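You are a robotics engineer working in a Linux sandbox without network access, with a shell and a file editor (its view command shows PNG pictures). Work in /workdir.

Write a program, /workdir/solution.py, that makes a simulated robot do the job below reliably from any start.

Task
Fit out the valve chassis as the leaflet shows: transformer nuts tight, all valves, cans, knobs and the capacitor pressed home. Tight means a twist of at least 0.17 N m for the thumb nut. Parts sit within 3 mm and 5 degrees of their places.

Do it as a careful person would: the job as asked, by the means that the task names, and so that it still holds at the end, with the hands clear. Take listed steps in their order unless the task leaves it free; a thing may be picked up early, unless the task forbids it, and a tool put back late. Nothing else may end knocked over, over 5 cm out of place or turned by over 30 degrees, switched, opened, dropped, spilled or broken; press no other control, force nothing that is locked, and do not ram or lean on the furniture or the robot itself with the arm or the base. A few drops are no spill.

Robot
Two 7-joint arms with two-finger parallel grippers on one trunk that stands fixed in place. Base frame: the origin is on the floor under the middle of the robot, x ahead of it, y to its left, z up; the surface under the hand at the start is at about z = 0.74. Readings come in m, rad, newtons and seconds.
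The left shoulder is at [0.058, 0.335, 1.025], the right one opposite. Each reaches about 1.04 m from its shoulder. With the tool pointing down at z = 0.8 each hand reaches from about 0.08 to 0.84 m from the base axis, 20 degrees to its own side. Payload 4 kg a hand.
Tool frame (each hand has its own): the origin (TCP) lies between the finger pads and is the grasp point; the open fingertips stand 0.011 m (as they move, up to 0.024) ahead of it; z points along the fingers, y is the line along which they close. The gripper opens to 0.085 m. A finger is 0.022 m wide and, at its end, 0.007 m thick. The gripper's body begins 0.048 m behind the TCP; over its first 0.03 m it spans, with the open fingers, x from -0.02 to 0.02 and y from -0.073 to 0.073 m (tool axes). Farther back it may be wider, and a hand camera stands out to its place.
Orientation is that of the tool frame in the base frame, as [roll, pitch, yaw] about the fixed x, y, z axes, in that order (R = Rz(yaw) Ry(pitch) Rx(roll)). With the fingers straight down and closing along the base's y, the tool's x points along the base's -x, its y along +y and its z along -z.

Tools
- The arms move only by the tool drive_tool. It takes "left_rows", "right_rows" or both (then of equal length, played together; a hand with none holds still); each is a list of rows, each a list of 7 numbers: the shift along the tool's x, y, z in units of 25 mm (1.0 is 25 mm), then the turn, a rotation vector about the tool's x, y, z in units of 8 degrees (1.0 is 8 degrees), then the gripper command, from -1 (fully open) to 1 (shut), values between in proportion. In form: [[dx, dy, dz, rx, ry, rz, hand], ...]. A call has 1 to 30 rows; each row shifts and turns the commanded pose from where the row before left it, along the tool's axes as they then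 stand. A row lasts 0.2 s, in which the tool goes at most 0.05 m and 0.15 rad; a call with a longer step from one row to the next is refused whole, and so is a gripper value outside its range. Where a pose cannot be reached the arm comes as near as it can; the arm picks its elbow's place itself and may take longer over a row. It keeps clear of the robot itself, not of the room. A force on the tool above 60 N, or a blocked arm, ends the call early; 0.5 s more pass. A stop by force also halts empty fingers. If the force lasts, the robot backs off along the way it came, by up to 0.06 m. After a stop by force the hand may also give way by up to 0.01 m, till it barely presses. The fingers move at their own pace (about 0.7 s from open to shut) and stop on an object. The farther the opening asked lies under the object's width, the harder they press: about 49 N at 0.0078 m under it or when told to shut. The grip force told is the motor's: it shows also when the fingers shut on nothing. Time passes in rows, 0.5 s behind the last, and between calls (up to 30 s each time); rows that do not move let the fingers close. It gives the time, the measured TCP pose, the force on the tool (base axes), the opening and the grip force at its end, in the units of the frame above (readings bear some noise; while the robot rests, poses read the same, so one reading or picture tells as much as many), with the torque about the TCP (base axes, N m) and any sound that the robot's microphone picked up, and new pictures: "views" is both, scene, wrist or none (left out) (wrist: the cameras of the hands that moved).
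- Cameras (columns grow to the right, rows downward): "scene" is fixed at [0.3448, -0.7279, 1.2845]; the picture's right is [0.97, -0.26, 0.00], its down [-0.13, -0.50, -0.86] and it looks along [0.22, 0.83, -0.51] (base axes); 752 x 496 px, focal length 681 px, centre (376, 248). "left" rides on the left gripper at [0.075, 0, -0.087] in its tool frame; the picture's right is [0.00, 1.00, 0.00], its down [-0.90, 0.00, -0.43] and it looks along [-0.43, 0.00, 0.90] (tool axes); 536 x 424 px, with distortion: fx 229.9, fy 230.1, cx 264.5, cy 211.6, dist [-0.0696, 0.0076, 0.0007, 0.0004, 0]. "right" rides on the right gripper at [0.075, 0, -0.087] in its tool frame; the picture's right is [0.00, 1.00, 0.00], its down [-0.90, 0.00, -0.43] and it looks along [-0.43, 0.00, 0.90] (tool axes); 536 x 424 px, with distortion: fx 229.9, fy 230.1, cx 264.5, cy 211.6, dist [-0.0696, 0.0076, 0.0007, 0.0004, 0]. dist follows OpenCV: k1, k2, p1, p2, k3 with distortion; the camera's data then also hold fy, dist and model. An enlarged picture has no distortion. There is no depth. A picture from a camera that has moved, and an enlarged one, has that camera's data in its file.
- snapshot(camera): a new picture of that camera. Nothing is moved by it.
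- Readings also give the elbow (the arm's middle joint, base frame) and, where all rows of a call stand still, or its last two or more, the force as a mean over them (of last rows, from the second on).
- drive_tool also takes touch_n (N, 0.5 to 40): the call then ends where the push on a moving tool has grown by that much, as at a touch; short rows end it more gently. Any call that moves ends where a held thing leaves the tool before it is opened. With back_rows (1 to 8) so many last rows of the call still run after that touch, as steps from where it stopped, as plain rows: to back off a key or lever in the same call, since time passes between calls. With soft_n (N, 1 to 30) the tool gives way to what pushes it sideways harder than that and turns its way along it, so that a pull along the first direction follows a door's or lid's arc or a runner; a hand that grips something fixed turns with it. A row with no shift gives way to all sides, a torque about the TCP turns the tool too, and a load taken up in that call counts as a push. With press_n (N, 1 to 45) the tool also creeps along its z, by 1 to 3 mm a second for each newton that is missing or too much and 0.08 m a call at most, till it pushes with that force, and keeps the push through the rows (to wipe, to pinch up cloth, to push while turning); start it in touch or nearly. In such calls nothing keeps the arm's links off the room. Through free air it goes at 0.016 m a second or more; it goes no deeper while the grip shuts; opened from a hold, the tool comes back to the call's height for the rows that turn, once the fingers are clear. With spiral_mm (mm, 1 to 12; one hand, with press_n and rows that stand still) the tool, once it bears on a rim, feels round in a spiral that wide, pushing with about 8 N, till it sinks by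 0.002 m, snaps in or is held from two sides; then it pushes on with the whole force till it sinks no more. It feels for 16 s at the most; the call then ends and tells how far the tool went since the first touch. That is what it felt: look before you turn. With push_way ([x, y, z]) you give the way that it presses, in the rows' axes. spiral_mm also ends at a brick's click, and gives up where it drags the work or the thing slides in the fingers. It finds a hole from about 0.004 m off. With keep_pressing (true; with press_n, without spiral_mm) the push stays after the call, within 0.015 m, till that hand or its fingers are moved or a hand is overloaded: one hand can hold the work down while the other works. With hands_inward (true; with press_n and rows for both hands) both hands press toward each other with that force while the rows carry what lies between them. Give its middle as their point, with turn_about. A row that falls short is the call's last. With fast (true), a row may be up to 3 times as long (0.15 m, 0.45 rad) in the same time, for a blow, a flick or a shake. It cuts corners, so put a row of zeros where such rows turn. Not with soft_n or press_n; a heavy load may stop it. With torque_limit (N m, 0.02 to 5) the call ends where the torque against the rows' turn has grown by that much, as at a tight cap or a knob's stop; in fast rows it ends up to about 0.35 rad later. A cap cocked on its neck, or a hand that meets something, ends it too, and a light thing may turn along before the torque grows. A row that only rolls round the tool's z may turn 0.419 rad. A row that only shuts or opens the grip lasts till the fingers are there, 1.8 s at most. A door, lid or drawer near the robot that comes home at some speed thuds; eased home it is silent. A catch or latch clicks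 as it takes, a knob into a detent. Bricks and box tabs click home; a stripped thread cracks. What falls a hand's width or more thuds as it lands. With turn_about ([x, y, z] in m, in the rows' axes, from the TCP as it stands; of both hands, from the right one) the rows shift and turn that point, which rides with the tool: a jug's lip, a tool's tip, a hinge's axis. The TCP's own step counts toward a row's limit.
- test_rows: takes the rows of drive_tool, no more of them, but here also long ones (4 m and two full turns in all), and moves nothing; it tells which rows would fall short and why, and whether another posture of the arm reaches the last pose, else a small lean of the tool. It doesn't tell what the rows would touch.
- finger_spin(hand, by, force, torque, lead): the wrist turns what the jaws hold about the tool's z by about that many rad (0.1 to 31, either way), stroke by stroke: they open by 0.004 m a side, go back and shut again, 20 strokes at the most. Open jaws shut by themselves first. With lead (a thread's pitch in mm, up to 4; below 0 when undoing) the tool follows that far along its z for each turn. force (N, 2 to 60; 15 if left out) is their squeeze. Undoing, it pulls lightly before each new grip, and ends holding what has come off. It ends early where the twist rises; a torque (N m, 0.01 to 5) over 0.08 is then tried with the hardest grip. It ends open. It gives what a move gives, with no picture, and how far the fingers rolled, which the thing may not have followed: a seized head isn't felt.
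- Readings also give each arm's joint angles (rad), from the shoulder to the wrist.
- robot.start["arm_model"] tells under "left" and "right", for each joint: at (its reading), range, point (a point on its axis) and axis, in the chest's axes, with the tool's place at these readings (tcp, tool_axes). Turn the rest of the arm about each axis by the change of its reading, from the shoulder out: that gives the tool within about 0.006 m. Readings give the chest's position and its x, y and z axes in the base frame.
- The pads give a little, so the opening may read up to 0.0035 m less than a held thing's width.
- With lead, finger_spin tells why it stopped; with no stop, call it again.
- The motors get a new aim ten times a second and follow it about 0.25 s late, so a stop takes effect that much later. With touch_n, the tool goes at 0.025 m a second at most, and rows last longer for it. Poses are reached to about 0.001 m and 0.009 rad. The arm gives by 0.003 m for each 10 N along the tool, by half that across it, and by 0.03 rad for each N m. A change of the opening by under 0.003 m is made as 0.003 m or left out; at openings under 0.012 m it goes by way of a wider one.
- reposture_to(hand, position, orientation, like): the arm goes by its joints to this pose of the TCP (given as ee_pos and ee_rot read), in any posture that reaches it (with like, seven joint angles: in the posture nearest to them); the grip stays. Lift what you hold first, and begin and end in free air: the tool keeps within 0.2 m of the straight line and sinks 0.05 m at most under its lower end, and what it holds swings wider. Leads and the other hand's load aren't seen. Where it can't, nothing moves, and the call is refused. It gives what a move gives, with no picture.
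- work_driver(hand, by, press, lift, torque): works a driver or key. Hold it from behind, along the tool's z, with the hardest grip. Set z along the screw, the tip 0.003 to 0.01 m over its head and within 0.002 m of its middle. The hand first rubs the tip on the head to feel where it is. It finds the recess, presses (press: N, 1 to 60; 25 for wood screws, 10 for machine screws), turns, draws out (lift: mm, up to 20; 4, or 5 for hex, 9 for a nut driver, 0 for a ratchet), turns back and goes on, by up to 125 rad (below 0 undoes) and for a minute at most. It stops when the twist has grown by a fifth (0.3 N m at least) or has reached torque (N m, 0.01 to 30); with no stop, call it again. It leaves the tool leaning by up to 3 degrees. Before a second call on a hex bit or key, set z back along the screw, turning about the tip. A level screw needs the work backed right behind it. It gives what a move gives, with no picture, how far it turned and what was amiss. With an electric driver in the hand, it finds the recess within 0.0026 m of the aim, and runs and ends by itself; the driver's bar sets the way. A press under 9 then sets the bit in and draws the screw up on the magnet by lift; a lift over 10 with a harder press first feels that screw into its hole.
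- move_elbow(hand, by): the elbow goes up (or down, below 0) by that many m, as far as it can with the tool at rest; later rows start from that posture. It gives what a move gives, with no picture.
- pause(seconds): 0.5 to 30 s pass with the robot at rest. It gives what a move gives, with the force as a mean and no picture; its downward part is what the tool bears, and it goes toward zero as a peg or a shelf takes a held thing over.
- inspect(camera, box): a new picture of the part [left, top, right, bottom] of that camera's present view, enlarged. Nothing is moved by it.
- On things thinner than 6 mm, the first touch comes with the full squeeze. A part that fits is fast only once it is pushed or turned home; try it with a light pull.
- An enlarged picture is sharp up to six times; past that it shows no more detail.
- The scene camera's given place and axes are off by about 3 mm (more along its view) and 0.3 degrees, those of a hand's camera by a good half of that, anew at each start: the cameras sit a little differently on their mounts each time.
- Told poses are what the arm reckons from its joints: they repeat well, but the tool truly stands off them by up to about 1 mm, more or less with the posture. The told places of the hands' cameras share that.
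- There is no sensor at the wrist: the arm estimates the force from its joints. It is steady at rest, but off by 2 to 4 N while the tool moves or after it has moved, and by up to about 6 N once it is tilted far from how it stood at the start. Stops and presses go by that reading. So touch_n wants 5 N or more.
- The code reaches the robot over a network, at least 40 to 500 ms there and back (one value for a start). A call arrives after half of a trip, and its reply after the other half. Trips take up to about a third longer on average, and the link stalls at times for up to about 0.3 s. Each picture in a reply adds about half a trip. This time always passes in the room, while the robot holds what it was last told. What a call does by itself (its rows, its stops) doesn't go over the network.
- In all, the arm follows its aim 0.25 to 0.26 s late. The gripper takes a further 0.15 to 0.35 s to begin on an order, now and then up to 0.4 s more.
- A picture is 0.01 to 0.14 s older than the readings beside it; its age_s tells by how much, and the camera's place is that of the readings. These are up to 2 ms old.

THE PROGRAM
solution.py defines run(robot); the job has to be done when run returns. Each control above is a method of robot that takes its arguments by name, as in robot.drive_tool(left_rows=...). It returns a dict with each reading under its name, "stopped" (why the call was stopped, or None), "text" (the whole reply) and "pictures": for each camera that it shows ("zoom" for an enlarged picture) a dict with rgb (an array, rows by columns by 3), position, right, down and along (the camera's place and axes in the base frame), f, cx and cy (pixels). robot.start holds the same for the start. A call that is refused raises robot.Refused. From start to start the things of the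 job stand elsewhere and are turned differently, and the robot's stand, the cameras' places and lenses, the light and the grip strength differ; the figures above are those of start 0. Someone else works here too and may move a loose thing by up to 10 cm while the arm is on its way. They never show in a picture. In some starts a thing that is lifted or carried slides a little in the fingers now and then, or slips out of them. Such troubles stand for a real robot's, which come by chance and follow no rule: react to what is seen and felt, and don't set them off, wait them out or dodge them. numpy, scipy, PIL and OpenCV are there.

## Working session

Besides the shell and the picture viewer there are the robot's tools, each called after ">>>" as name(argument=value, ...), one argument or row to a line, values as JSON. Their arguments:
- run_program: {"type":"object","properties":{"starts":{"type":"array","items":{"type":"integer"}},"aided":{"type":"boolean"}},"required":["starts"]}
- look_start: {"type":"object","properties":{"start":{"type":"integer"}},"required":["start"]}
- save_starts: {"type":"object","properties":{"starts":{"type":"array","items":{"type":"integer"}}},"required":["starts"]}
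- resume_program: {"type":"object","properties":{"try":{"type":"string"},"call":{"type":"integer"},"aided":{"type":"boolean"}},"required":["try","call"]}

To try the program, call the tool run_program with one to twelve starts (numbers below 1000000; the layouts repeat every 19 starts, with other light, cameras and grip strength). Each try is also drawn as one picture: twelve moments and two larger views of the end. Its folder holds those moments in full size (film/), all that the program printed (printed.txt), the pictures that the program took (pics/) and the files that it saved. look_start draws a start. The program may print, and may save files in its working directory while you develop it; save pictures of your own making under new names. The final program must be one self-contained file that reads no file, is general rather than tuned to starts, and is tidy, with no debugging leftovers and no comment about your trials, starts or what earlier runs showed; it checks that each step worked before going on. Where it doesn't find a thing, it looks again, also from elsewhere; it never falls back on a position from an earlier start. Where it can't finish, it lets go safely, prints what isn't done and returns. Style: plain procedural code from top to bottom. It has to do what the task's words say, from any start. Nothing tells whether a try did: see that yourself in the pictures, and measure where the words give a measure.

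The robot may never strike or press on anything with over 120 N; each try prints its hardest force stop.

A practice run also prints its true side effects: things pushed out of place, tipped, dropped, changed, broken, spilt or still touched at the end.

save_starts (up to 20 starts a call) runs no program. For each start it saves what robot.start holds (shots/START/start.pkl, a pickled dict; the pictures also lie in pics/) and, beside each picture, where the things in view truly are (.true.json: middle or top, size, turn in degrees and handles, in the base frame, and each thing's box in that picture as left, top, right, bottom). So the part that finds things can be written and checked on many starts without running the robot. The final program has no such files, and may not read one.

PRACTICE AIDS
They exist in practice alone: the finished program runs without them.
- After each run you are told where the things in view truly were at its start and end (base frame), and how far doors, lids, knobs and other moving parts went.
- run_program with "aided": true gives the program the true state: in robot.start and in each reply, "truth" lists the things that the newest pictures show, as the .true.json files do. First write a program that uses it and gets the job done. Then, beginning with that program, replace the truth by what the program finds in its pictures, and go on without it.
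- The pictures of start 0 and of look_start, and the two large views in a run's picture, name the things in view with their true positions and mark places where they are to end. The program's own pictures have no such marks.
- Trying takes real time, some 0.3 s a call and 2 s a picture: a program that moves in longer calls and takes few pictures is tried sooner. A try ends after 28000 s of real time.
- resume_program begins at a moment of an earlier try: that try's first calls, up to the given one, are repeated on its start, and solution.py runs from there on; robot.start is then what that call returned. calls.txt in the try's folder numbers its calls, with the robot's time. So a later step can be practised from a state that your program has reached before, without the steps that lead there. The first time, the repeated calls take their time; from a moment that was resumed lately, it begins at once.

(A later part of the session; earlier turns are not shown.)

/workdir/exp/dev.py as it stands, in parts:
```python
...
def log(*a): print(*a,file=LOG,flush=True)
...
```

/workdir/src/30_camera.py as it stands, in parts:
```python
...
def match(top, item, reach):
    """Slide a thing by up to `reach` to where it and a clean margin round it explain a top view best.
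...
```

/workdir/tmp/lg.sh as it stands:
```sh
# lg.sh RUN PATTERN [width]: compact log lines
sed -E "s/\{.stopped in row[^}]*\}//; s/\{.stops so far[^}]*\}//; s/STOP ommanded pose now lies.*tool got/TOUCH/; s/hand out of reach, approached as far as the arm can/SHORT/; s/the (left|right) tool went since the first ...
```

```bash
cd /workdir && for s in 96 106; do echo == $s; bash tmp/lg.sh 023_start$s 'transformer|TROUBLE' 150 | head -9; done; echo == 102;  bash tmp/lg.sh 023_start102 'capacitor|TROUBLE' 150 | head -9; echo == 116; bash tmp/lg.sh 023_start116 '.' 170 | sed -n '/=== STEP 6/,/TROUBLE/p' | grep -v PIC; bash tmp/lg.sh 023_start116 'tall valve' 150 | sed -n 1,30p; echo == 105; cat runs/023_start105/printed.txt | head; bash tmp/lg.sh 023_start105 'untangle' 200
```

```text
== 96
 transformer [.7443 .5491 .7585] ax[0. 0. 1.] fit .92
=== STEP 0 transformer call 35 real 237
 before transformer [.7443 .5491 .7585] ax[0. 0. 1.] fit .92
!!! TROUBLE the transformer is no longer where it was
 transformer [.7888 .5802 .7585] ax[0. 0. 1.] fit .90
=== STEP 0 transformer call 64 real 444
 before transformer [.7888 .5802 .7585] ax[0. 0. 1.] fit .90
 after transformer [.7887 .5802 .7585] ax[0. 0. 1.] fit .90
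 picked left cost 3.0 way 1.6 aside False hold transformer [-0. -0. .012] ax[.26 0. -.97] fit -1.00 recv None
== 106
 transformer [.756 .4631 .7585] ax[0. 0. 1.] fit .90
=== STEP 0 transformer call 35 real 228
 before transformer [.756 .4631 .7585] ax[0. 0. 1.] fit .90
!!! TROUBLE the transformer is no longer where it was
 transformer [.787 .5289 .7585] ax[0. 0. 1.] fit .92
=== STEP 0 transformer call 64 real 412
 before transformer [.787 .5289 .7585] ax[0. 0. 1.] fit .92
 after transformer [.7866 .5284 .7585] ax[0. 0. 1.] fit .92
 picked left cost 4.7 way 3.6 aside False hold transformer [-0. 0. .0071] ax[.26 0. -.97] fit -1.00 recv None
== 102
 capacitor [.6726 .5249 .7555] ax[-.82 .57 0.] fit .89
=== STEP 3 capacitor call 86 real 1857
 before capacitor [.6726 .5249 .7555] ax[.82 -.57 -0.] fit .89
 after capacitor [.6696 .5275 .7555] ax[.82 -.58 -0.] fit .89
 before capacitor [.6749 .5237 .7555] ax[-.82 .58 0.] fit .89
!!! TROUBLE the capacitor is no longer where it was
 capacitor [.7417 .483 .7555] ax[-.82 .57 0.] fit .89
=== STEP 3 capacitor call 118 real 1962
 before capacitor [.7417 .483 .7555] ax[.82 -.57 -0.] fit .89
== 116
=== STEP 6 tall valve call 147 real 2166
148 648.0 travel 10 L [.4409 .4602 .981] F[-.2, -1.1, -.3] w.0297 g.1 R [.7605 -.2051 .8313] F[-.8, -.2, .8] w.036 g.0 
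 before tall valve [.7454 -.2051 .751] ax[-1. -.03 0.] fit .79
 after tall valve [.7443 -.2054 .751] ax[-1. -0. 0.] fit .79
150 649.6 pick 1 R [.7608 -.2058 .8033] F[-.1, -1.7, 2.6] w.036 g.0 
151 652.7 feel_toward 8 {touch_n: 10} R [.7592 -.2038 .7639] F[-.1, -1.2, 1.0] w.036 g.1 
152 654.0 close_on>set_grip 1 R [.7589 -.2037 .7639] F[1.2, .1, 2.3] w.0216 g52.5 
 picked right cost 3.4 way .0 aside False hold tall valve [-.0155 0. .0148] ax[-1. 0. -0.] fit -1.00 recv tall valve [-0. 0. .0238] ax[0. 0. -1.] fit -1.00
153 655.8 lift 6 {touch_n: 9} R [.7587 -.2038 .7885] F[.6, -.3, -.1] w.0216 g52.5 
154 660.7 hand_over>travel 15 L [.61 -.1388 .8782] F[-1.8, -3.0, -2.8] w.0495 g.1 R [.6099 -.2188 .8186] F[-.5, -.1, -.1] w.0216 g52.5 
155 663.7 hand_over>feel_toward 13 {touch_n: 10} L [.6116 -.1683 .8494] F[-1.4, -2.6, -2.0] w.0495 g.0 TOUCH 
156 665.3 hand_over>feel_toward 1 L [.6086 -.1406 .8782] F[-.8, -2.3, -2.7] w.0495 g.1 
!!! TROUBLE something is in the way of the fingers
=== STEP 6 tall valve call 188 real 2313
189 726.5 travel 11 L [.4408 .459 .9792] F[-1.5, -.8, .0] w.0597 g.0 R [.6097 -.4373 .8313] F[-.2, .6, 2.6] w.036 g.0 
 before tall valve [.6096 -.4208 .751] ax[-.03 1. 0.] fit .70
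 after tall valve [.611 -.4194 .751] ax[-.03 1. 0.] fit .70
191 728.3 pick 1 R [.6111 -.4353 .8013] F[-.4, -.4, 2.5] w.036 g.1 
192 730.6 feel_toward 8 {touch_n: 10} R [.6107 -.4357 .7658] F[-.3, -.9, 2.6] w.036 g.1 
193 732.1 close_on>set_grip 1 R [.6107 -.4355 .7658] F[-.4, -.9, 2.8] w.0216 g52.2 
 picked right cost 1.7 way .0 aside False hold tall valve [-.0155 -0. .0148] ax[-1. -0. -0.] fit -1.00 recv tall valve [-0. 0. .0238] ax[0. 0. -1.] fit -1.00
194 734.0 lift 6 {touch_n: 9} R [.6115 -.4359 .7908] F[-1.0, -.8, .2] w.0216 g53.0 
195 739.4 hand_over>travel 18 L [.5512 -.2904 .8796] F[-.4, -1.9, -4.2] w.0495 g.1 R [.5502 -.3719 .8184] F[.1, -1.1, .0] w.0216 g52.7 
196 743.4 hand_over>feel_toward 13 {touch_n: 10} L [.5506 -.3331 .8369] F[-2.0, -1.6, -3.6] w.0495 g.0 
197 745.4 hand_over>close_on>set_grip 1 L [.5506 -.333 .8369] F[-2.0, -1.6, -3.4] w.0207 g52.8 
198 746.7 hand_over>let_go>set_grip 1 R [.5503 -.3718 .8185] F[-.1, -.8, .0] w.042 g.1 
199 747.7 hand_over 2 R [.5503 -.4147 .861] F[-.4, -.4, .0] w.042 g.0 
200 751.3 travel 13 L [.6412 .0302 .9528] F[-.7, -1.2, -.2] w.0207 g52.7 R [.4398 -.4605 .9795] F[-.1, -1.6, .1] w.042 g.0 
202 752.5 approach 1 L [.6413 .0302 .9531] F[-1.1, -1.7, .2] w.0207 g53.0 
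 home [.6417 .0302 .8486] chassis [.5899 .1006 .74] -90.28
203 753.7 lower 2 L [.6412 .0304 .8667] F[.0, -.9, -.5] w.0207 g52.8 
204 755.5 lower 7 {touch_n: 6} L [.6426 .0301 .8548] F[-.2, -1.2, 1.6] w.0207 g53.4 TOUCH 
205 757.2 press>push 5 {press_n: 35.244} L [.641 .0304 .8482] F[3.1, -2.5, 25.4] w.0207 g52.8 {heard: snap}
206 758.9 let_go>set_grip 1 L [.641 .0304 .848] F[-1.0, -.5, -.4] w.0285 g.1 
207 760.8 withdraw 6 L [.6418 .0306 .9461] F[-.6, -.8, -.5] w.0285 g.0 
=== STEP 7 tall valve call 207 real 2476
208 765.5 travel 11 L [.4387 .4583 .9791] F[-.7, -.8, -1.1] w.0285 g.1 R [.7279 -.0618 .835] F[-.7, 1.1, .5] w.036 g.0 
 before tall valve [.7187 -.0412 .751] ax[-.95 .31 0.] fit .65
 after tall valve [.7178 -.0396 .751] ax[-.95 .32 0.] fit .65
210 767.7 pick 1 R [.7285 -.0546 .8055] F[-1.1, -.3, 1.4] w.036 g.0 
211 769.9 feel_toward 8 {touch_n: 10} R [.7316 -.0472 .7712] F[-.3, -.9, 2.0] w.036 g.1 
212 771.4 close_on>set_grip 1 R [.7316 -.0474 .771] F[-.4, -.8, 2.1] w.0216 g52.7 
 picked right cost 4.7 way 1.5 aside False hold tall valve [-.0155 -0. .0201] ax[-1. -0. -0.] fit -1.00 recv tall valve [-0. 0. .0238] ax[0. 0. -1.] fit -1.00
213 773.3 lift 6 {touch_n: 9} R [.7314 -.0475 .7961] F[-.3, -.2, .1] w.0216 g52.5 
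214 777.9 hand_over>travel 14 L [.6112 -.0897 .8818] F[-1.8, -4.1, -3.1] w.0504 g.0 R [.61 -.1743 .8231] F[-1.1, -1.2, 1.5] w.0216 g52.9 
215 781.9 hand_over>feel_toward 13 {touch_n: 10} L [.6107 -.1333 .8384] F[-1.8, -1.1, -2.2] w.0504 g.1 
216 783.4 hand_over>close_on>set_grip 1 L [.6108 -.1325 .8379] F[-1.1, -.6, -2.3] w.0216 g52.6 
217 784.8 hand_over>let_go>set_grip 1 R [.6095 -.1748 .8234] F[-1.3, -.9, .9] w.0411 g.1 
218 786.0 hand_over 2 R [.6096 -.2178 .8659] F[-.6, -.5, 1.3] w.0411 g.0 
219 789.4 travel 13 L [.6423 -.0193 .9548] F[.1, -.5, -.3] w.0216 g52.6 R [.4404 -.4602 .981] F[.2, .1, 1.3] w.0411 g.1 
221 790.6 approach 1 L [.6434 -.0212 .9537] F[-.3, -.6, -1.0] w.0216 g52.6 
 home [.6425 -.0207 .8488] chassis [.5904 .1 .74] -90.17
222 791.8 lower 2 L [.6428 -.0211 .8685] F[-.2, .0, -1.5] w.0216 g52.3 
223 793.4 lower 7 {touch_n: 6} L [.6425 -.0201 .8564] F[-.5, -1.5, 1.1] w.0216 g53.2 TOUCH 
224 795.0 press>push 5 {press_n: 35.112} L [.6414 -.0197 .8486] F[2.5, -1.0, 22.4] w.0216 g52.8 {heard: snap}
225 796.7 let_go>set_grip 1 L [.6414 -.0197 .8485] F[-.2, .1, .9] w.03 g.1 
226 798.8 withdraw 6 L [.6416 -.0191 .9473] F[-1.0, -1.8, -1.1] w.03 g.1 
=== STEP 8 small valve call 226 real 2603
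227 805.2 travel 12 L [.4409 .4575 .98] F[-.2, .1, -1.0] w.03 g.0 R [.4281 -.0291 .8313] F[-.3, .0, 1.1] w.0333 g.2 
 before small valve [.4132 -.0365 .7495] ax[-.88 -.48 0.] fit .71
 after small valve [.4125 -.0365 .7495] ax[-.88 -.48 0.] fit .71
229 807.4 pick 1 R [.4269 -.0287 .8013] F[-.2, -1.1, 1.6] w.0333 g.0 
230 809.6 feel_toward 8 {touch_n: 10} R [.4272 -.0293 .7663] F[-.3, -.1, -.2] w.0333 g.0 
231 811.1 close_on>set_grip 1 R [.4273 -.0291 .7665] F[-.3, -.6, -.2] w.0189 g53.3 
 picked right cost 2.5 way .0 aside False hold small valve [-.0155 -0. .0164] ax[-1. 0. -0.] fit -1.00 recv small valve [-0. 0. .0239] ax[0. 0. -1.] fit -1.00
232 813.0 lift 6 {touch_n: 9} R [.4272 -.0292 .7918] F[-.3, -.9, .2] w.0189 g53.0 
233 817.5 hand_over>travel 17 R [.5504 -.1736 .8203] F[-1.0, -.4, -.5] w.0189 g53.0 
234 821.7 hand_over>travel 14 L [.5487 -.0882 .8781] F[-2.1, -2.4, -2.7] w.0471 g.1 
235 825.7 hand_over>feel_toward 13 {touch_n: 10} L [.5489 -.1341 .8362] F[-2.1, -1.3, -2.8] w.0471 g.1 
236 827.4 hand_over>close_on>set_grip 1 L [.5489 -.1338 .8363] F[-2.1, -1.1, -3.3] w.018 g53.2 
237 828.7 hand_over>let_go>set_grip 1 R [.5504 -.1738 .8203] F[-1.5, -.3, .9] w.0387 g.1 
238 829.8 hand_over 2 R [.5501 -.2165 .8635] F[-.9, .2, -.5] w.0387 g.0 
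239 833.3 travel 13 L [.5875 .1394 .9407] F[-1.0, -1.3, -.6] w.018 g52.7 R [.4403 -.4605 .9808] F[-.5, -.7, .2] w.0387 g.1 
241 834.6 approach 1 L [.5863 .1399 .941] F[-.3, -1.1, -.7] w.018 g52.9 
 home [.586 .1403 .8361] chassis [.5896 .0998 .74] -90.07
242 835.7 lower 2 L [.586 .1396 .8552] F[.1, -1.3, -.6] w.018 g52.5 
243 837.3 lower 7 {touch_n: 6} L [.5864 .1406 .8453] F[-1.1, -1.3, 1.1] w.018 g53.0 TOUCH 
244 839.0 press>push 5 {press_n: 34.980000000000004} L [.5851 .1407 .8382] F[2.1, -2.2, 30.6] w.018 g52.4 {heard: snap}
245 840.7 let_go>set_grip 1 L [.585 .1407 .838] F[.1, -2.0, .4] w.0267 g.1 
246 842.7 withdraw 6 L [.5869 .1396 .9394] F[-.3, -.8, -.7] w.0267 g.0 
=== STEP 9 small valve call 246 real 2755
247 847.0 travel 11 L [.4399 .4591 .9818] F[-1.0, -1.2, -.9] w.0267 g.0 R [.7362 -.1071 .8296] F[-.6, .4, .9] w.0327 g.1 
 before small valve [.7203 -.1122 .7495] ax[-.89 -.45 0.] fit .77
 after small valve [.7192 -.1119 .7495] ax[-.9 -.44 0.] fit .77
249 849.0 pick 1 R [.733 -.1043 .8021] F[-.3, -.4, .8] w.0327 g.1 
250 851.5 feel_toward 8 {touch_n: 10} R [.7332 -.1045 .7658] F[-1.7, -1.6, .8] w.0327 g.1 
251 853.0 close_on>set_grip 1 R [.7331 -.104 .766] F[-1.1, -2.5, .6] w.0189 g53.0 
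 picked right cost 3.8 way .0 aside False hold small valve [-.0155 0. .0164] ax[-1. -0. -0.] fit -1.00 recv small valve [-0. 0. .0239] ax[0. 0. -1.] fit -1.00
252 855.0 lift 6 {touch_n: 9} R [.7328 -.1046 .7915] F[-.5, -1.3, .1] w.0189 g52.7 
253 859.5 hand_over>travel 17 R [.6096 -.2228 .8209] F[-.8, -.1, .4] w.0189 g53.1 
254 863.2 hand_over>travel 15 L [.6107 -.1415 .878] F[-1.7, -1.4, -2.6] w.0468 g.2 
255 866.3 hand_over>feel_toward 12 {touch_n: 10} L [.6105 -.1825 .8364] F[-1.7, -1.9, -1.8] w.0468 g.1 
256 868.0 hand_over>close_on>set_grip 1 L [.6107 -.1825 .8369] F[-1.5, -2.7, -1.8] w.018 g52.6 
257 869.3 hand_over>let_go>set_grip 1 R [.6105 -.2227 .8207] F[.2, .0, .9] w.0387 g.1 
258 870.4 hand_over 2 R [.6096 -.2654 .863] F[-.2, .8, 1.1] w.0387 g.1 
259 873.8 travel 13 L [.5877 .0597 .9421] F[.4, -1.7, -1.3] w.018 g52.7 R [.4397 -.4604 .9804] F[-.5, -.5, 1.0] w.0387 g.1 
261 875.0 approach 1 L [.5878 .0595 .9422] F[.5, -1.9, -1.2] w.018 g52.8 
 home [.5887 .0592 .837] chassis [.5899 .0997 .74] -90.18
262 876.9 lower 2 L [.5883 .0593 .8547] F[-.6, -.5, -.4] w.018 g52.9 
263 878.4 lower 7 {touch_n: 6} L [.5886 .0599 .8465] F[-.9, -.7, 1.2] w.018 g52.7 TOUCH 
264 880.1 press>push 5 {press_n: 34.782000000000004} L [.5878 .0599 .84] F[1.5, -1.4, 28.3] w.018 g52.7 {heard: snap}
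265 881.8 let_go>set_grip 1 L [.5878 .06 .84] F[-.6, -.9, .3] w.0267 g.0 
266 883.7 withdraw 6 L [.5888 .059 .9386] F[-1.4, -1.0, -2.3] w.0267 g.1 
=== STEP 10 small valve call 266 real 2886
267 886.5 travel 7 L [.7346 .0708 .8342] F[-1.0, -.7, -1.8] w.0267 g.0 
 before small valve [.7171 .0561 .7495] ax[-.99 .13 0.] fit .67
 after small valve [.7173 .0561 .7495] ax[-.99 .14 0.] fit .67
269 889.0 pick 1 L [.734 .065 .8039] F[-.6, -2.0, -.2] w.0267 g.0 
270 891.1 feel_toward 7 {touch_n: 10} L [.733 .0582 .7692] F[-.9, -1.6, .6] w.0267 g.0 
271 893.4 close_on>set_grip 1 L [.7329 .0579 .7696] F[-1.0, -2.0, 1.3] w.0189 g52.8 
 picked left cost 6.4 way 2.5 aside False hold small valve [-.0155 -0. .0207] ax[-1. 0. -0.] fit -1.00 recv small valve [-0. 0. .0239] ax[0. 0. -1.] fit -1.00
272 895.2 lift 6 {touch_n: 9} L [.7323 .0581 .7941] F[-.4, -1.6, -2.0] w.0189 g52.7 
273 900.8 hand_over>travel 20 L [.5502 -.1754 .8245] F[-.9, -2.2, -2.6] w.0189 g52.7 
274 903.7 hand_over>travel 7 R [.5496 -.2599 .8781] F[-.8, -1.1, .2] w.0468 g.0 
275 906.8 hand_over>feel_toward 12 {touch_n: 10} R [.5492 -.2173 .8356] F[.0, -.4, .8] w.0468 g.0 
276 908.4 hand_over>close_on>set_grip 1 R [.5492 -.2175 .8365] F[-.6, 1.2, 2.2] w.0189 g52.6 
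277 909.7 hand_over>let_go>set_grip 1 L [.5506 -.1753 .8238] F[-.2, -1.5, -3.5] w.0393 g.1 
278 910.8 hand_over 2 L [.5501 -.1327 .8657] F[-1.9, -1.5, -3.6] w.0393 g.0 
279 914.7 travel 14 L [.4393 .4594 .981] F[.1, -1.2, -.4] w.0393 g.1 R [.5856 -.021 .9411] F[.1, -1.5, .7] w.0189 g53.0 
281 916.8 approach 1 R [.5854 -.0194 .9414] F[-.5, -.6, .7] w.0189 g52.8 
 home [.5853 -.0198 .8369] chassis [.5886 .1006 .74] -90.2
282 917.9 lower 2 R [.586 -.0199 .8548] F[-.3, -1.0, .4] w.0189 g52.6 
283 919.7 lower 7 {touch_n: 6} R [.5866 -.0202 .8425] F[-1.7, .0, 4.0] w.0189 g52.7 TOUCH 
284 921.4 press>push 5 {press_n: 34.782000000000004} R [.5851 -.0205 .8358] F[5.8, 3.7, 28.1] w.0189 g52.9 {heard: snap}
285 923.1 let_go>set_grip 1 R [.5849 -.0205 .8355] F[-.9, 1.0, .9] w.0273 g.1 
286 925.0 withdraw 6 R [.586 -.02 .9393] F[.0, -.5, -.3] w.0273 g.0 
=== STEP 11 screening can call 286 real 3029
287 929.2 look_at_end>travel 9 R [.7133 -.3575 .8507] F[-1.8, .0, .1] w.0405 g.0 
 before screening can [.8255 -.2686 .753] ax[1. 0. 0.] fit .74
 after screening can [.8275 -.2676 .753] ax[1. -.01 0.] fit .74
289 932.7 travel 9 R [.8182 -.2673 .8307] F[-1.0, -.9, .9] w.0405 g.0 
 before screening can [.8275 -.2676 .753] ax[-1. .01 -0.] fit .74
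 after screening can [.8253 -.2681 .753] ax[-1. .03 -0.] fit .74
291 934.4 pick 1 R [.8231 -.2681 .8014] F[.5, -.2, .6] w.0405 g.0 
292 936.6 feel_toward 8 {touch_n: 10} R [.8322 -.2682 .7677] F[-.1, .0, -.3] w.0405 g.0 
293 938.1 close_on>set_grip 1 R [.8322 -.2684 .7678] F[-.2, .0, .0] w.0249 g52.8 
 picked right cost 13.5 way .6 aside True hold screening can [-.0111 0. .0121] ax[-.97 -0. -.26] fit -1.00 recv None
294 940.0 lift 6 {touch_n: 9} R [.8324 -.2683 .7927] F[.0, .1, -.1] w.0249 g52.9 
295 943.1 put_aside>travel 6 R [.7051 -.4142 .7976] F[.9, 1.2, .8] w.0249 g52.6 
296 945.6 put_aside 9 {touch_n: 7} R [.7055 -.4148 .7681] F[-.9, .7, .9] w.0249 g52.9 TOUCH 
297 948.0 put_aside>let_go>set_grip 1 R [.7056 -.4149 .7681] F[-.6, .5, .4] w.0387 g.1 
298 950.2 put_aside>withdraw 4 R [.7052 -.4148 .8174] F[.0, -1.2, -.5] w.0384 g.2 
299 954.0 look_at_end>travel 3 R [.7395 -.3739 .8826] F[-1.4, -.4, .6] w.0387 g.0 
 before screening can [.7 -.42 .753] ax[-.73 -.69 -0.] fit -1.00
 after screening can [.7 -.42 .753] ax[-.74 -.68 -0.] fit -1.00
301 955.7 travel 2 R [.708 -.4115 .8311] F[.3, .1, 1.3] w.0387 g.2 
 before screening can [.7 -.42 .753] ax[-.74 -.68 -0.] fit -1.00
 after screening can [.7002 -.4204 .753] ax[-.74 -.67 -0.] fit -1.00
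303 958.1 pick 1 R [.7087 -.4131 .8004] F[-1.3, -2.5, -.5] w.0387 g.1 
304 960.2 feel_toward 7 {touch_n: 10} R [.7083 -.4124 .7653] F[-.4, -.6, 1.1] w.0384 g.1 
305 961.7 close_on>set_grip 1 R [.7083 -.4125 .7655] F[-.4, -.6, 1.4] w.0249 g52.8 
 picked right cost 1.1 way .0 aside False hold screening can [-.0115 -0. .0125] ax[-1. 0. 0.] fit -1.00 recv screening can [-0. 0. .0275] ax[0. 0. -1.] fit -1.00
306 963.5 lift 6 {touch_n: 9} R [.7079 -.4121 .7907] F[-.3, .0, .2] w.0249 g52.9 
307 968.5 hand_over>travel 19 R [.6103 -.317 .8223] F[.2, -.7, .7] w.0249 g52.7 
308 972.7 hand_over>travel 17 L [.6089 -.2455 .875] F[-1.0, -1.2, -3.5] w.0543 g.0 
309 975.5 hand_over>feel_toward 10 {touch_n: 10} L [.6087 -.281 .8397] F[-.7, -2.1, -2.6] w.0543 g.0 
310 977.2 hand_over>close_on>set_grip 1 L [.609 -.2808 .8401] F[-.8, -2.3, -3.6] w.0252 g52.7 
311 978.7 hand_over>let_go>set_grip 1 R [.6105 -.317 .8212] F[-.2, -.7, 1.5] w.0444 g.0 
312 979.8 hand_over 2 R [.61 -.3593 .8633] F[-.1, -.3, .5] w.0444 g.0 
313 984.0 travel 16 L [.5847 .1414 .9491] F[-.5, -1.1, -.5] w.0252 g53.1 R [.4396 -.4596 .981] F[-.7, -.1, .5] w.0444 g.0 
315 985.2 approach 1 L [.5859 .1409 .9488] F[-.2, -1.3, -.7] w.0252 g52.3 
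 home [.5861 .1407 .8436] chassis [.5893 .1003 .74] -90.2
316 986.0 lower 1 L [.587 .1406 .9105] F[.1, -.2, -1.1] w.0252 g52.6 
317 989.8 lower 16 {touch_n: 6} L [.5865 .1403 .8457] F[-.5, -1.4, .2] w.0252 g52.5 TOUCH 
318 991.5 press>push 5 {press_n: 34.65} L [.586 .1404 .8433] F[1.0, -3.2, 32.1] w.0252 g52.5 {heard: snap}
319 993.4 let_go>set_grip 1 L [.5862 .1405 .8432] F[-.6, -1.4, .1] w.0339 g.1 
320 995.2 withdraw 6 L [.5889 .1407 .9487] F[-.5, -1.4, -1.8] w.0339 g.1 
=== STEP 12 screening can call 320 real 3258
321 999.5 look_at_end>travel 8 L [.4403 .4588 .9789] F[-.5, -1.1, -1.2] w.0339 g.0 R [.4484 -.2948 .88] F[-1.1, -.5, -.3] w.0405 g.0 
 before screening can [.4001 -.3414 .753] ax[-.87 -.5 -0.] fit .74
 after screening can [.3996 -.3413 .753] ax[-.88 -.48 -0.] fit .74
323 1002.4 travel 5 R [.3972 -.3613 .8351] F[-.7, .0, .6] w.0405 g.2 
 before screening can [.3996 -.3413 .753] ax[.88 .48 0.] fit .74
 after screening can [.4005 -.3405 .753] ax[.86 .51 0.] fit .74
325 1004.0 pick 1 R [.3957 -.3552 .8053] F[.2, .3, .1] w.0405 g.1 
326 1006.2 feel_toward 8 {touch_n: 10} R [.3922 -.349 .7708] F[-.5, -.2, 1.3] w.0405 g.0 
327 1007.7 close_on>set_grip 1 R [.3923 -.3492 .7712] F[-.7, .0, 1.8] w.0255 g52.7 
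 picked right cost 3.5 way 1.5 aside False hold screening can [.0115 0. .0182] ax[1. 0. -0.] fit -1.00 recv screening can [-0. 0. .0275] ax[0. 0. -1.] fit -1.00
328 1009.6 lift 6 {touch_n: 9} R [.3925 -.3499 .7961] F[-1.3, .1, .2] w.0255 g53.0 
329 1012.4 hand_over>travel 9 R [.6095 -.2707 .8249] F[-.8, -.6, .1] w.0255 g53.3 
330 1017.5 hand_over>travel 18 L [.61 -.1951 .8751] F[-.3, -2.8, -3.2] w.054 g.0 
331 1020.5 hand_over>feel_toward 11 {touch_n: 10} L [.6097 -.2316 .8388] F[-.6, -2.0, -2.8] w.054 g.1 
332 1022.0 hand_over>close_on>set_grip 1 L [.6102 -.2314 .8393] F[-.7, -1.7, -2.9] w.0255 g53.0 
333 1023.5 hand_over>let_go>set_grip 1 R [.6096 -.2708 .8246] F[-1.2, .2, -.4] w.0459 g.0 
334 1024.7 hand_over 2 R [.6096 -.3136 .8681] F[.1, .2, -.6] w.0459 g.2 
335 1028.2 travel>untangle 13 R [.4393 -.4603 1.] F[-.8, -.6, .8] w.0459 g.0 
336 1032.8 travel>untangle repos 0 {position: [.4393, -.4603, 1.0], orientation: [-3.142, .0, -.002], like: [.0, .5, .0, 1.5, .0, 1.2, .0]} R [.4392 -.4606 1.] F[-.2, -.7
337 1035.7 travel 10 L [.5874 .0605 .9491] F[.0, -1.4, -.7] w.0255 g52.4 R [.4406 -.4593 .9803] F[-.8, .2, .3] w.0459 g.1 
339 1036.9 approach 1 L [.5883 .0597 .948] F[-.1, -1.4, -.6] w.0255 g52.7 
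 home [.5881 .0594 .8425] chassis [.5897 .0998 .74] -90.24
340 1037.9 lower 1 L [.5874 .059 .9072] F[-.2, -.8, -.7] w.0255 g53.0 
341 1041.6 lower 16 {touch_n: 6} L [.5882 .0593 .8436] F[-.6, -.9, 1.2] w.0255 g52.9 TOUCH 
342 1043.3 press>push 5 {press_n: 34.914} L [.5875 .0601 .8374] F[3.2, -.8, 24.0] w.0255 g52.3 {heard: snap}
343 1045.0 let_go>set_grip 1 L [.5875 .0601 .8373] F[.1, -.7, -.2] w.0339 g.0 
344 1047.1 withdraw 6 L [.5878 .0593 .9448] F[-.9, -.7, -1.9] w.0339 g.1 
=== STEP 13 screening can call 344 real 3435
345 1051.3 look_at_end>travel 11 L [.4387 .4595 .9798] F[-.1, -.8, -1.2] w.0339 g.0 R [.6885 -.0511 .8553] F[.4, -.2, -.5] w.0399 g.1 
 before screening can [.8081 -.1366 .753] ax[.76 -.65 -0.] fit .74
 after screening can [.8094 -.1375 .753] ax[.75 -.66 -0.] fit .74
347 1054.9 travel 5 R [.8058 -.1576 .8361] F[-.4, .9, .8] w.0399 g.1 
 before screening can [.8094 -.1375 .753] ax[-.75 .66 0.] fit .74
 after screening can [.8093 -.1362 .753] ax[-.76 .65 0.] fit .74
349 1056.5 pick 1 R [.8061 -.1471 .8079] F[.0, -1.4, 2.6] w.0399 g.7 
350 1058.8 feel_toward 8 {touch_n: 10} R [.8095 -.1423 .7674] F[-.9, -1.2, .8] w.0399 g.1 
351 1060.1 close_on>set_grip 1 R [.8095 -.1426 .7679] F[-.9, -1.1, 1.3] w.0252 g53.0 
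 picked right cost 6.0 way 2.2 aside False hold screening can [-.0045 -0. .0182] ax[-1. -0. -0.] fit -1.00 recv screening can [-0. 0. .0345] ax[0. 0. -1.] fit -1.00
352 1062.0 lift 6 {touch_n: 9} R [.8101 -.1415 .7938] F[-.5, -1.4, -.2] w.0252 g53.1 
353 1066.6 hand_over>travel 17 L [.6105 -.1397 .8791] F[-.8, -3.2, -3.4] w.054 g.0 R [.6101 -.2137 .8279] F[-1.1, -.8, -.5] w.0252 g53.2 
354 1069.3 hand_over>feel_toward 10 {touch_n: 10} L [.6109 -.1762 .844] F[-.5, -1.5, -3.6] w.054 g.1 
355 1071.3 hand_over>close_on>set_grip 1 L [.6109 -.176 .8442] F[-.8, -.9, -3.2] w.0252 g52.7 
356 1072.8 hand_over>let_go>set_grip 1 R [.6102 -.2138 .8279] F[-1.1, -.7, -.4] w.0456 g.1 
357 1073.8 hand_over 2 R [.6101 -.2571 .8704] F[-1.3, -.1, -.7] w.0456 g.1 
358 1077.3 travel 13 L [.5885 -.0202 .9555] F[.0, -.5, -1.3] w.0252 g52.9 R [.4394 -.46 .9802] F[-1.0, .5, .0] w.0456 g.1 
360 1078.5 approach 1 L [.5893 -.0204 .9555] F[-.6, -.6, -1.3] w.0252 g53.6 
 home [.5885 -.0205 .8498] chassis [.5901 .0998 .74] -90.12
361 1079.5 lower 1 L [.5886 -.0206 .9155] F[.3, .5, -1.4] w.0252 g53.1 
362 1083.2 lower 16 {touch_n: 6} L [.5888 -.0209 .8508] F[-.1, -.2, .5] w.0252 g53.0 TOUCH 
363 1084.9 press>push 5 {press_n: 34.980000000000004} L [.5874 -.0199 .8445] F[2.2, -2.0, 23.8] w.0252 g52.4 {heard: snap}
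364 1086.8 let_go>set_grip 1 L [.5875 -.0199 .8444] F[.2, -1.0, -.4] w.0339 g.0 
365 1088.7 withdraw 6 L [.5895 -.0197 .9508] F[.0, -.8, -1.8] w.0339 g.0 
=== STEP 14 coil can call 365 real 3586
366 1101.7 look_at_end>travel 12 L [.4404 .4596 .9806] F[.9, -2.5, -.8] w.0339 g.1 R [.4313 .068 .8902] F[-1.3, .5, .8] w.0396 g.2 
 before coil can [.4569 .1664 .753] ax[.05 1. 0.] fit .84
 after coil can [.4563 .1664 .753] ax[.06 1. 0.] fit .84
368 1113.5 travel 12 R [.4406 .1873 .834] F[-.8, -.9, .4] w.0396 g.0 
 before coil can [.4567 .1729 .753] ax[-.06 -1. -0.] fit .84
 after coil can [.457 .1717 .753] ax[-.05 -1. -0.] fit .84
370 1121.3 pick 1 R [.4474 .1861 .805] F[-.9, .6, 1.3] w.0396 g.0 
371 1123.4 feel_toward 7 {touch_n: 10} R [.4546 .1845 .7706] F[-1.4, -.7, .9] w.0396 g.0 
372 1124.7 close_on>set_grip 1 R [.4544 .1847 .7706] F[-1.2, -1.1, .7] w.0255 g52.6 
 picked right cost 4.8 way 1.5 aside False hold coil can [-.013 -0. .0182] ax[-1. -0. 0.] fit -1.00 recv coil can [-0. 0. .034] ax[0. 0. -1.] fit -1.00
373 1126.5 lift 6 {touch_n: 9} R [.4544 .1855 .7959] F[.5, .6, -1.9] w.0255 g53.0 
374 1131.1 hand_over>travel 27 R [.4763 .0082 .8254] F[-1.2, -.8, .4] w.0 g43.2 STOP e held thing left the tool; the commanded pose is now the measured one 
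!!! TROUBLE the coil can slipped out of the fingers
 tall valve [.7187 -.0411 .751] ax[-.95 .31 0.] fit .72
 tall valve [.7454 -.2051 .751] ax[-1. -.03 0.] fit .79
 tall valve [.6379 -.3931 .751] ax[.99 .16 0.] fit .72
=== STEP 5 tall valve call 128 real 2081
 before tall valve [.6379 -.3931 .751] ax[.99 .16 0.] fit .72
 after tall valve [.6372 -.3923 .751] ax[.99 .14 0.] fit .72
 picked right cost 1.1 way .0 aside False hold tall valve [.0155 0. .0148] ax[1. 0. -0.] fit -1.00 recv tall valve [-0. 0. .0238] ax[0. 0. -1.] fit -1
=== STEP 6 tall valve call 147 real 2166
 before tall valve [.7454 -.2051 .751] ax[-1. -.03 0.] fit .79
 after tall valve [.7443 -.2054 .751] ax[-1. -0. 0.] fit .79
 picked right cost 3.4 way .0 aside False hold tall valve [-.0155 0. .0148] ax[-1. 0. -0.] fit -1.00 recv tall valve [-0. 0. .0238] ax[0. 0. -1.] fit 
 tall valve [.6096 -.4208 .751] ax[-.03 1. 0.] fit .70
 tall valve [.7187 -.0412 .751] ax[-.95 .31 0.] fit .65
=== STEP 6 tall valve call 188 real 2313
 before tall valve [.6096 -.4208 .751] ax[-.03 1. 0.] fit .70
 after tall valve [.611 -.4194 .751] ax[-.03 1. 0.] fit .70
 picked right cost 1.7 way .0 aside False hold tall valve [-.0155 -0. .0148] ax[-1. -0. -0.] fit -1.00 recv tall valve [-0. 0. .0238] ax[0. 0. -1.] fi
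=== STEP 7 tall valve call 207 real 2476
 before tall valve [.7187 -.0412 .751] ax[-.95 .31 0.] fit .65
 after tall valve [.7178 -.0396 .751] ax[-.95 .32 0.] fit .65
 picked right cost 4.7 way 1.5 aside False hold tall valve [-.0155 -0. .0201] ax[-1. -0. -0.] fit -1.00 recv tall valve [-0. 0. .0238] ax[0. 0. -1.] f
== 105
Setback: it found no way there; nothing moved.
1 5.3 survey>sweep>travel>untangle 23 L [.44 .4604 .9998] F[-1.0, 1.2, 1.8] w.0604 g.1 
2 12.1 survey>sweep>travel>untangle repos 0 {position: [.44, .4604, .9998], orientation: [3.138, .0, .001], like: [.0, .5, .0, 1.5, .0, 1.2, .0]} L [.4402 .4608 1.0002] F[.0, .3, -.2] w.0604 g.1 
317 991.3 travel>untangle 17 R [.4401 -.4607 .9997] F[-.5, -1.1, 2.7] w.0446 g.0 
```

```bash
cd /workdir && python3 tmp/ends.py 023; cat tmp/ends.py; ls runs/023_start104 | grep -v pic | head -40
```

```text
/workdir/runs/023_start100 (400, 640, 3) m/11_1151s.png
/workdir/runs/023_start102 (400, 640, 3) m/11_1350s.png
/workdir/runs/023_start104 (400, 640, 3) m/11_1541s.png
/workdir/runs/023_start105 (400, 640, 3) m/11_1301s.png
/workdir/runs/023_start106 (400, 640, 3) m/11_1196s.png
/workdir/runs/023_start116 (400, 640, 3) m/11_1338s.png
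/workdir/runs/023_start95 (400, 640, 3) m/11_1537s.png
/workdir/runs/023_start96 (400, 640, 3) m/11_1281s.png
import sys
exec(open('/workdir/tmp/dev.py').read())
L=[]
for d in sorted(glob.glob(f'/workdir/runs/{sys.argv[1]}_*')):
    im=cv2.imread(sorted(glob.glob(d+'/film/*.png'))[-1])[:,:,::-1];print(d,im.shape,sorted(glob.glob(d+'/film/*.png'))[-1][-14:])
    im=np.ascontiguousarray(im);cv2.putText(im,d.split('_')[-1],(3,14),0,.5,(255,255,0),1);L.append(im)
show(grid(L,2))
calls.txt
film
film.png
log.txt
printed.txt
solution.py
state035.pkl
state048.pkl
state092.pkl
state121.pkl
state150.pkl
state184.pkl
state213.pkl
state233.pkl
state264.pkl
state343.pkl
state420.pkl
state497.pkl
state574.pkl
state651.pkl
state728.pkl
survey035.pkl
survey092.pkl
survey121.pkl
survey150.pkl
survey184.pkl
survey213.pkl
survey264.pkl
survey343.pkl
survey420.pkl
survey497.pkl
survey574.pkl
survey651.pkl
survey728.pkl
```

View /workdir/tmp/m.png

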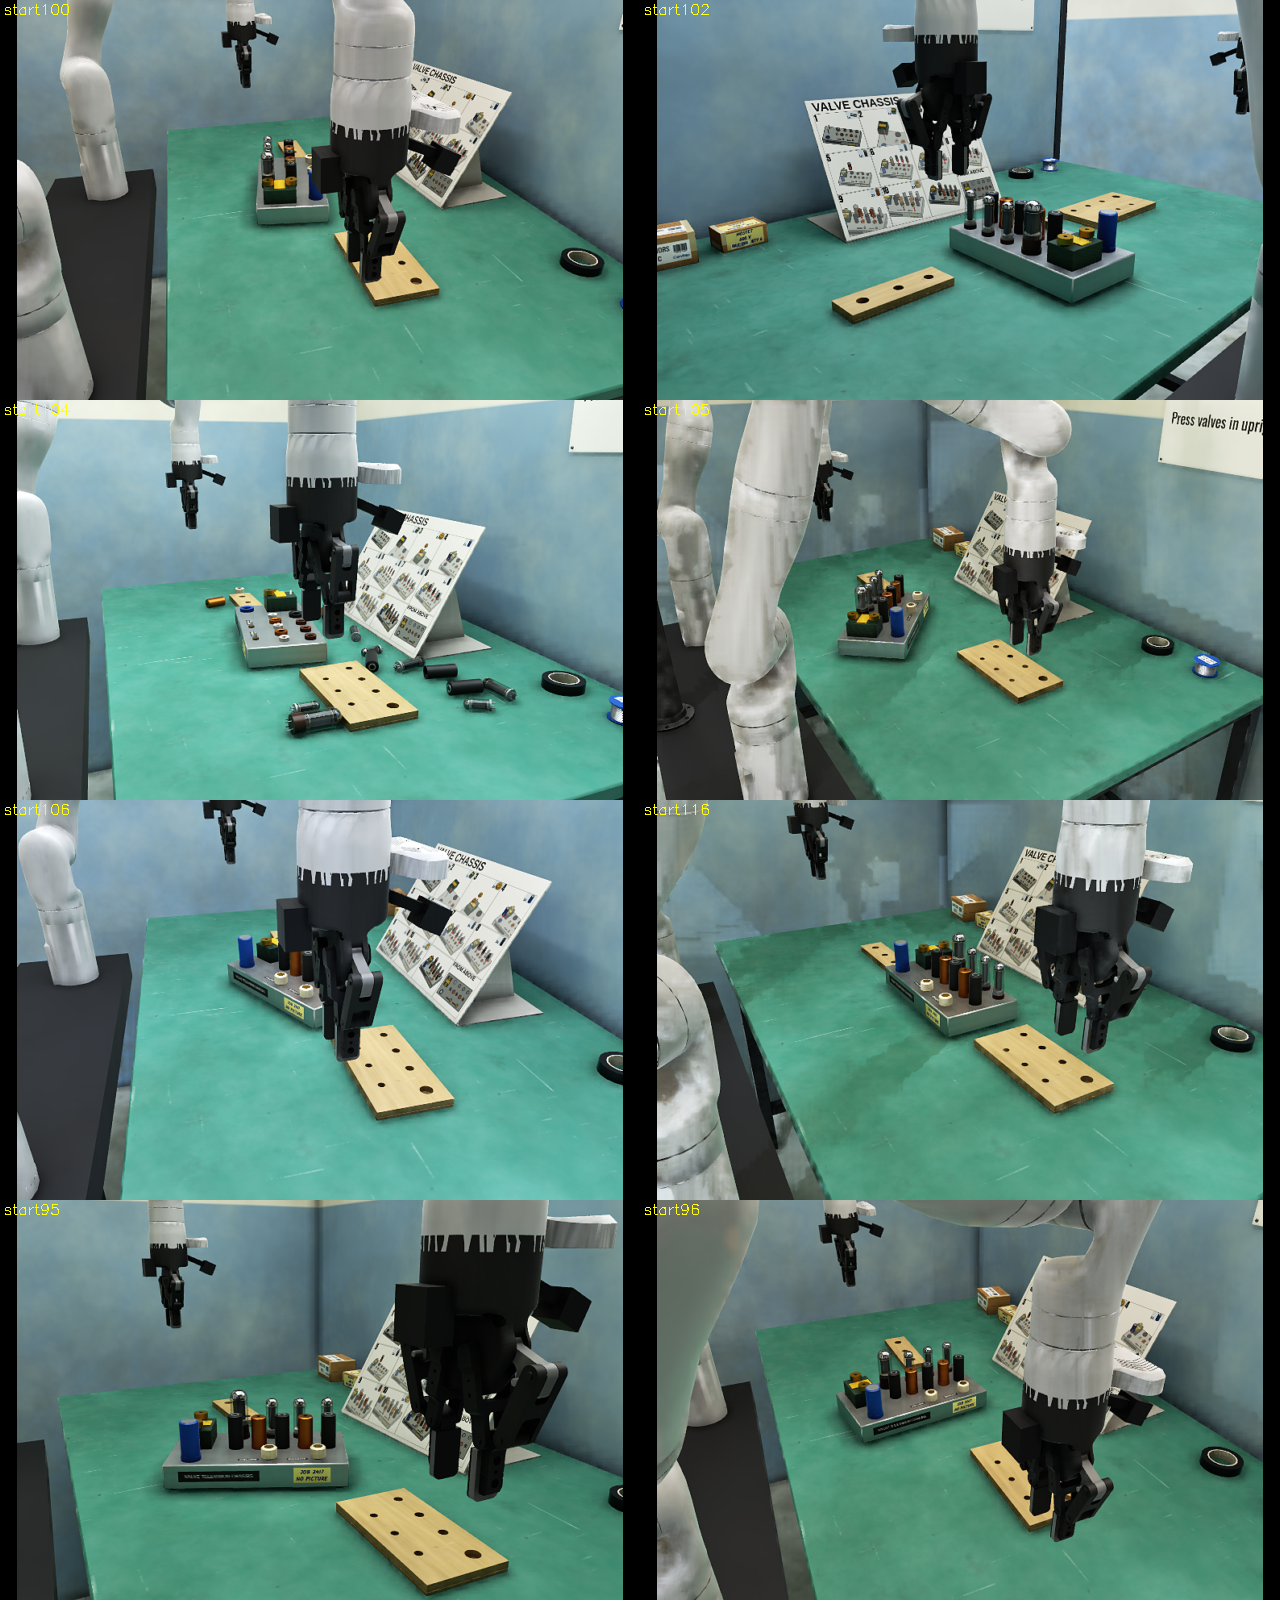

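```bash
cd /workdir && bash tmp/lg.sh 023_start104 '.' 190 | grep -E '^(5[5-9]|6[0-4]) |home|picked|nut ' | head -30; grep -h 'set_nut_on>drop_over_stud' runs/0{17,20,21,22,23}*/log.txt | grep -c spiral; python3 - <<'E'
import re,glob
import numpy as np
for d in sorted(glob.glob('/workdir/runs/0*')):
    n=d.split('/')[-1]
    if int(n[:3])<17: continue
    out=[]
    for l in open(d+'/log.txt'):
        m=re.match(r'  home \[(.*?)\]',l)
        if m: home=np.array(m[1].split(),float)
        if 'set_nut_on>drop_over_stud' in l and ('touch_n' in l or 'spiral' in l):
            p=np.array(re.search(r'[LR] \[(.*?)\]',l)[1].split(),float); out.append(('S' if 'spiral' in l else '')+f'{1000*(p[2]-home[2]):.1f}')
        if 'did not run down' in l: out.append('FAIL')
    print(n[4:],*out,end=' | ')
E
```

```text
 nut [.673 .4777 .7465] ax[0. 0. 1.] fit .87
 nut [.3868 .219 .7465] ax[0. 0. 1.] fit .86
 picked left cost 1.7 way 1.6 aside False hold transformer [0. 0. .012] ax[-.26 0. -.97] fit -1.00 recv None
 home [.604 .2084 .8143] chassis [.5582 .1062 .74] -98.85
=== STEP 1 nut call 48 real 351
 before nut [.673 .4777 .7465] ax[0. 0. 1.] fit .87
 after nut [.6714 .4782 .7465] ax[0. 0. 1.] fit .87
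 picked left cost .6 way .0 aside False hold nut [0. 0. .0191] ax[0. 0. -1.] fit -1.00 recv None
55 117.0 travel 8 L [.5725 .2136 .8718] F[-.5, -1.7, 1.2] w.0245 g51.9 
56 look PIC left
57 118.0 approach 1 L [.573 .2131 .8715] F[.4, 1.7, -2.0] w.0245 g52.3 
 home [.5727 .2132 .8448] chassis [.5575 .1062 .74] -98.81
58 118.7 set_nut_on>drop_over_stud>lower 1 L [.5729 .213 .8675] F[.2, 1.0, -.2] w.0245 g51.4 
59 120.3 set_nut_on>drop_over_stud>lower 7 {touch_n: 6} L [.5722 .2132 .8535] F[-2.1, 1.4, -.2] w.0245 g51.5 TOUCH 
60 121.5 set_nut_on>let_go>set_grip 1 L [.573 .213 .8534] F[-3.2, -.9, -1.6] w.0329 g.1 
61 122.4 set_nut_on>withdraw 2 L [.5737 .2129 .8568] F[.4, .0, -.2] w.0329 g.0 
62 123.2 set_nut_on>tighten>feel_toward 1 {touch_n: 10} L [.5728 .2129 .8544] F[-.7, -.4, 1.1] w.0329 g.1 
63 137.4 set_nut_on>tighten finge 0 {by: 20, force: 15, torque: .25, lead: .8} L [.5733 .2128 .8551] F[1.1, -1.5, -.8] w.0 g41.3 STOP the grip shut on nothing {fingers rolled: .035, strokes:
64 138.8 set_nut_on>tighten>let_go>set_grip 1 L [.5734 .2127 .855] F[1.6, .6, -.1] w.0339 g.0 
!!! TROUBLE the nut did not run down its stud
 nut [.3865 .2193 .7465] ax[0. 0. 1.] fit .87
 nut [.5494 .2255 .7915] ax[0. 0. 1.] fit .69
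=== STEP 1 nut call 92 real 584
 before nut [.5494 .2255 .7915] ax[0. 0. 1.] fit .69
 after nut [.5482 .2264 .7915] ax[0. 0. 1.] fit .69
 nut [.5511 .2257 .7915] ax[0. 0. 1.] fit .76
 nut [.3868 .2188 .7465] ax[0. 0. 1.] fit .86
=== STEP 1 nut call 121 real 759
 before nut [.5511 .2257 .7915] ax[0. 0. 1.] fit .76
 after nut [.5475 .2264 .7915] ax[0. 0. 1.] fit .76
9
start52 | start53 | start55 FAIL | start56 | Traceback (most recent call last):
  File "<stdin>", line 7, in <module>
FileNotFoundError: [Errno 2] No such file or directory: '/workdir/runs/018_start55/log.txt'
```

```bash
cd /workdir && cat > tmp/nuts.py <<'E'
import re,glob,os,sys
import numpy as np
for d in sorted(glob.glob('/workdir/runs/0*')):
    n=d.split('/')[-1]
    if int(n[:3])<int(sys.argv[1]) or not os.path.exists(d+'/log.txt'): continue
    out=[]
    for l in open(d+'/log.txt'):
        m=re.match(r'  home \[(.*?)\]',l)
        if m: home=np.array(m[1].split(),float)
        if 'set_nut_on>' in l and 'tighten' not in l and ('touch_n' in l or 'spiral' in l):
            p=np.array(re.search(r'[LR] \[(.*?)\]',l)[1].split(),float); out.append(('S' if 'spiral' in l else ' ')+f'{1000*(p[2]-home[2]):.1f}')
        if 'did not run down' in l: out.append('FAIL')
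    if out: print(n[4:],''.join(out),end=' | ')
E
python3 tmp/nuts.py 16; echo; grep -h 'set_nut_on>.*spiral' runs/0*/log.txt | cut -c1-420 | sed 's/.*spiral_mm.: 3}//' | cut -c1-330 | head -12; grep -h 'finge' runs/023_start104/log.txt | head -1 | cut -c100-600
```

```text
start55 FAIL | start60  9.6S5.2 6.1 | start61  5.9 10.5S5.7 | start63  5.5 5.9 | start73  10.1S5.6 5.9 | start103  5.8 8.8 | start109  10.6S5.7 5.9 | start110  8.6 5.4 | start112  5.9 6.0 | start100  6.0 9.6S6.4 | start102  5.8 5.9 | start104  8.7FAIL 10.9S5.7 | start105  5.8 10.9S5.5 | start106  6.3 9.3S4.0 | start116  5.6 5.9 | start95  5.4 9.6S5.2 | start96  5.5 5.5 | 
 L [0.6747 0.1015 0.8506] F[0.0, 0.0, 0.4] w0.0232 g59.6 STOP  or is held from two sides; the commanded pose is now the measured one {'the left tool went since the first touch': [0.0008, 0.0003, -0.0045], 'stopped in row 3 (left hand)': 'it sank and bears again, or is held from two sides; the commanded pose is now the measured o
 L [0.5487 0.1487 0.8503] F[-0.6, -0.4, 1.0] w0.0228 g53.5 STOP  or is held from two sides; the commanded pose is now the measured one {'the left tool went since the first touch': [-0.0017, 0.0008, -0.0048], 'stopped in row 3 (left hand)': 'it sank and bears again, or is held from two sides; the commanded pose is now the measure
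 L [0.3726 0.1948 0.8512] F[-1.3, 0.3, 0.6] w0.0243 g49.0 STOP  or is held from two sides; the commanded pose is now the measured one {'the left tool went since the first touch': [-0.0011, 0.0001, 0.0001], 'stopped in row 3 (left hand)': 'it sank and bears again, or is held from two sides; the commanded pose is now the measured 
 L [0.388  0.1202 0.8516] F[0.5, -0.2, -0.7] w0.0231 g61.5 STOP  or is held from two sides; the commanded pose is now the measured one {'the left tool went since the first touch': [-0.0008, 0.0007, -0.0034], 'stopped in row 3 (left hand)': 'it sank and bears again, or is held from two sides; the commanded pose is now the measure
 L [0.4279 0.0899 0.8519] F[0.8, -1.6, 2.2] w0.0232 g54.5 STOP  or is held from two sides; the commanded pose is now the measured one {'the left tool went since the first touch': [-0.0006, 0.0011, -0.0037], 'stopped in row 3 (left hand)': 'it sank and bears again, or is held from two sides; the commanded pose is now the measured
 L [0.5737 0.213  0.8537] F[-0.1, 0.2, 0.8] w0.0241 g51.8 STOP  or is held from two sides; the commanded pose is now the measured one {'the left tool went since the first touch': [-0.0002, -0.0001, -0.0037], 'stopped in row 3 (left hand)': 'it sank and bears again, or is held from two sides; the commanded pose is now the measure
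 L [0.3557 0.0722 0.8503] F[0.8, 1.1, 0.5] w0.0248 g46.8 STOP  or is held from two sides; the commanded pose is now the measured one {'the left tool went since the first touch': [-0.0005, 0.0005, -0.0039], 'stopped in row 3 (left hand)': 'it sank and bears again, or is held from two sides; the commanded pose is now the measured 
 L [0.5265 0.2346 0.8485] F[1.3, 2.4, 9.5] w0.0228 g62.5  {'the left tool went since the first touch': [-0.0003, 0.0001, -0.0005]}
 L [0.4256 0.2052 0.8505] F[0.3, 0.4, 1.4] w0.0232 g44.2 STOP  or is held from two sides; the commanded pose is now the measured one {'the left tool went since the first touch': [0.0002, -0.0009, 0.0], 'stopped in row 3 (left hand)': 'it sank and bears again, or is held from two sides; the commanded pose is now the measured one'
0.2128 0.8551] F[1.1, -1.5, -0.8] w0.0 g41.3 STOP the grip shut on nothing {'fingers rolled': 0.035, 'strokes': 1}
```

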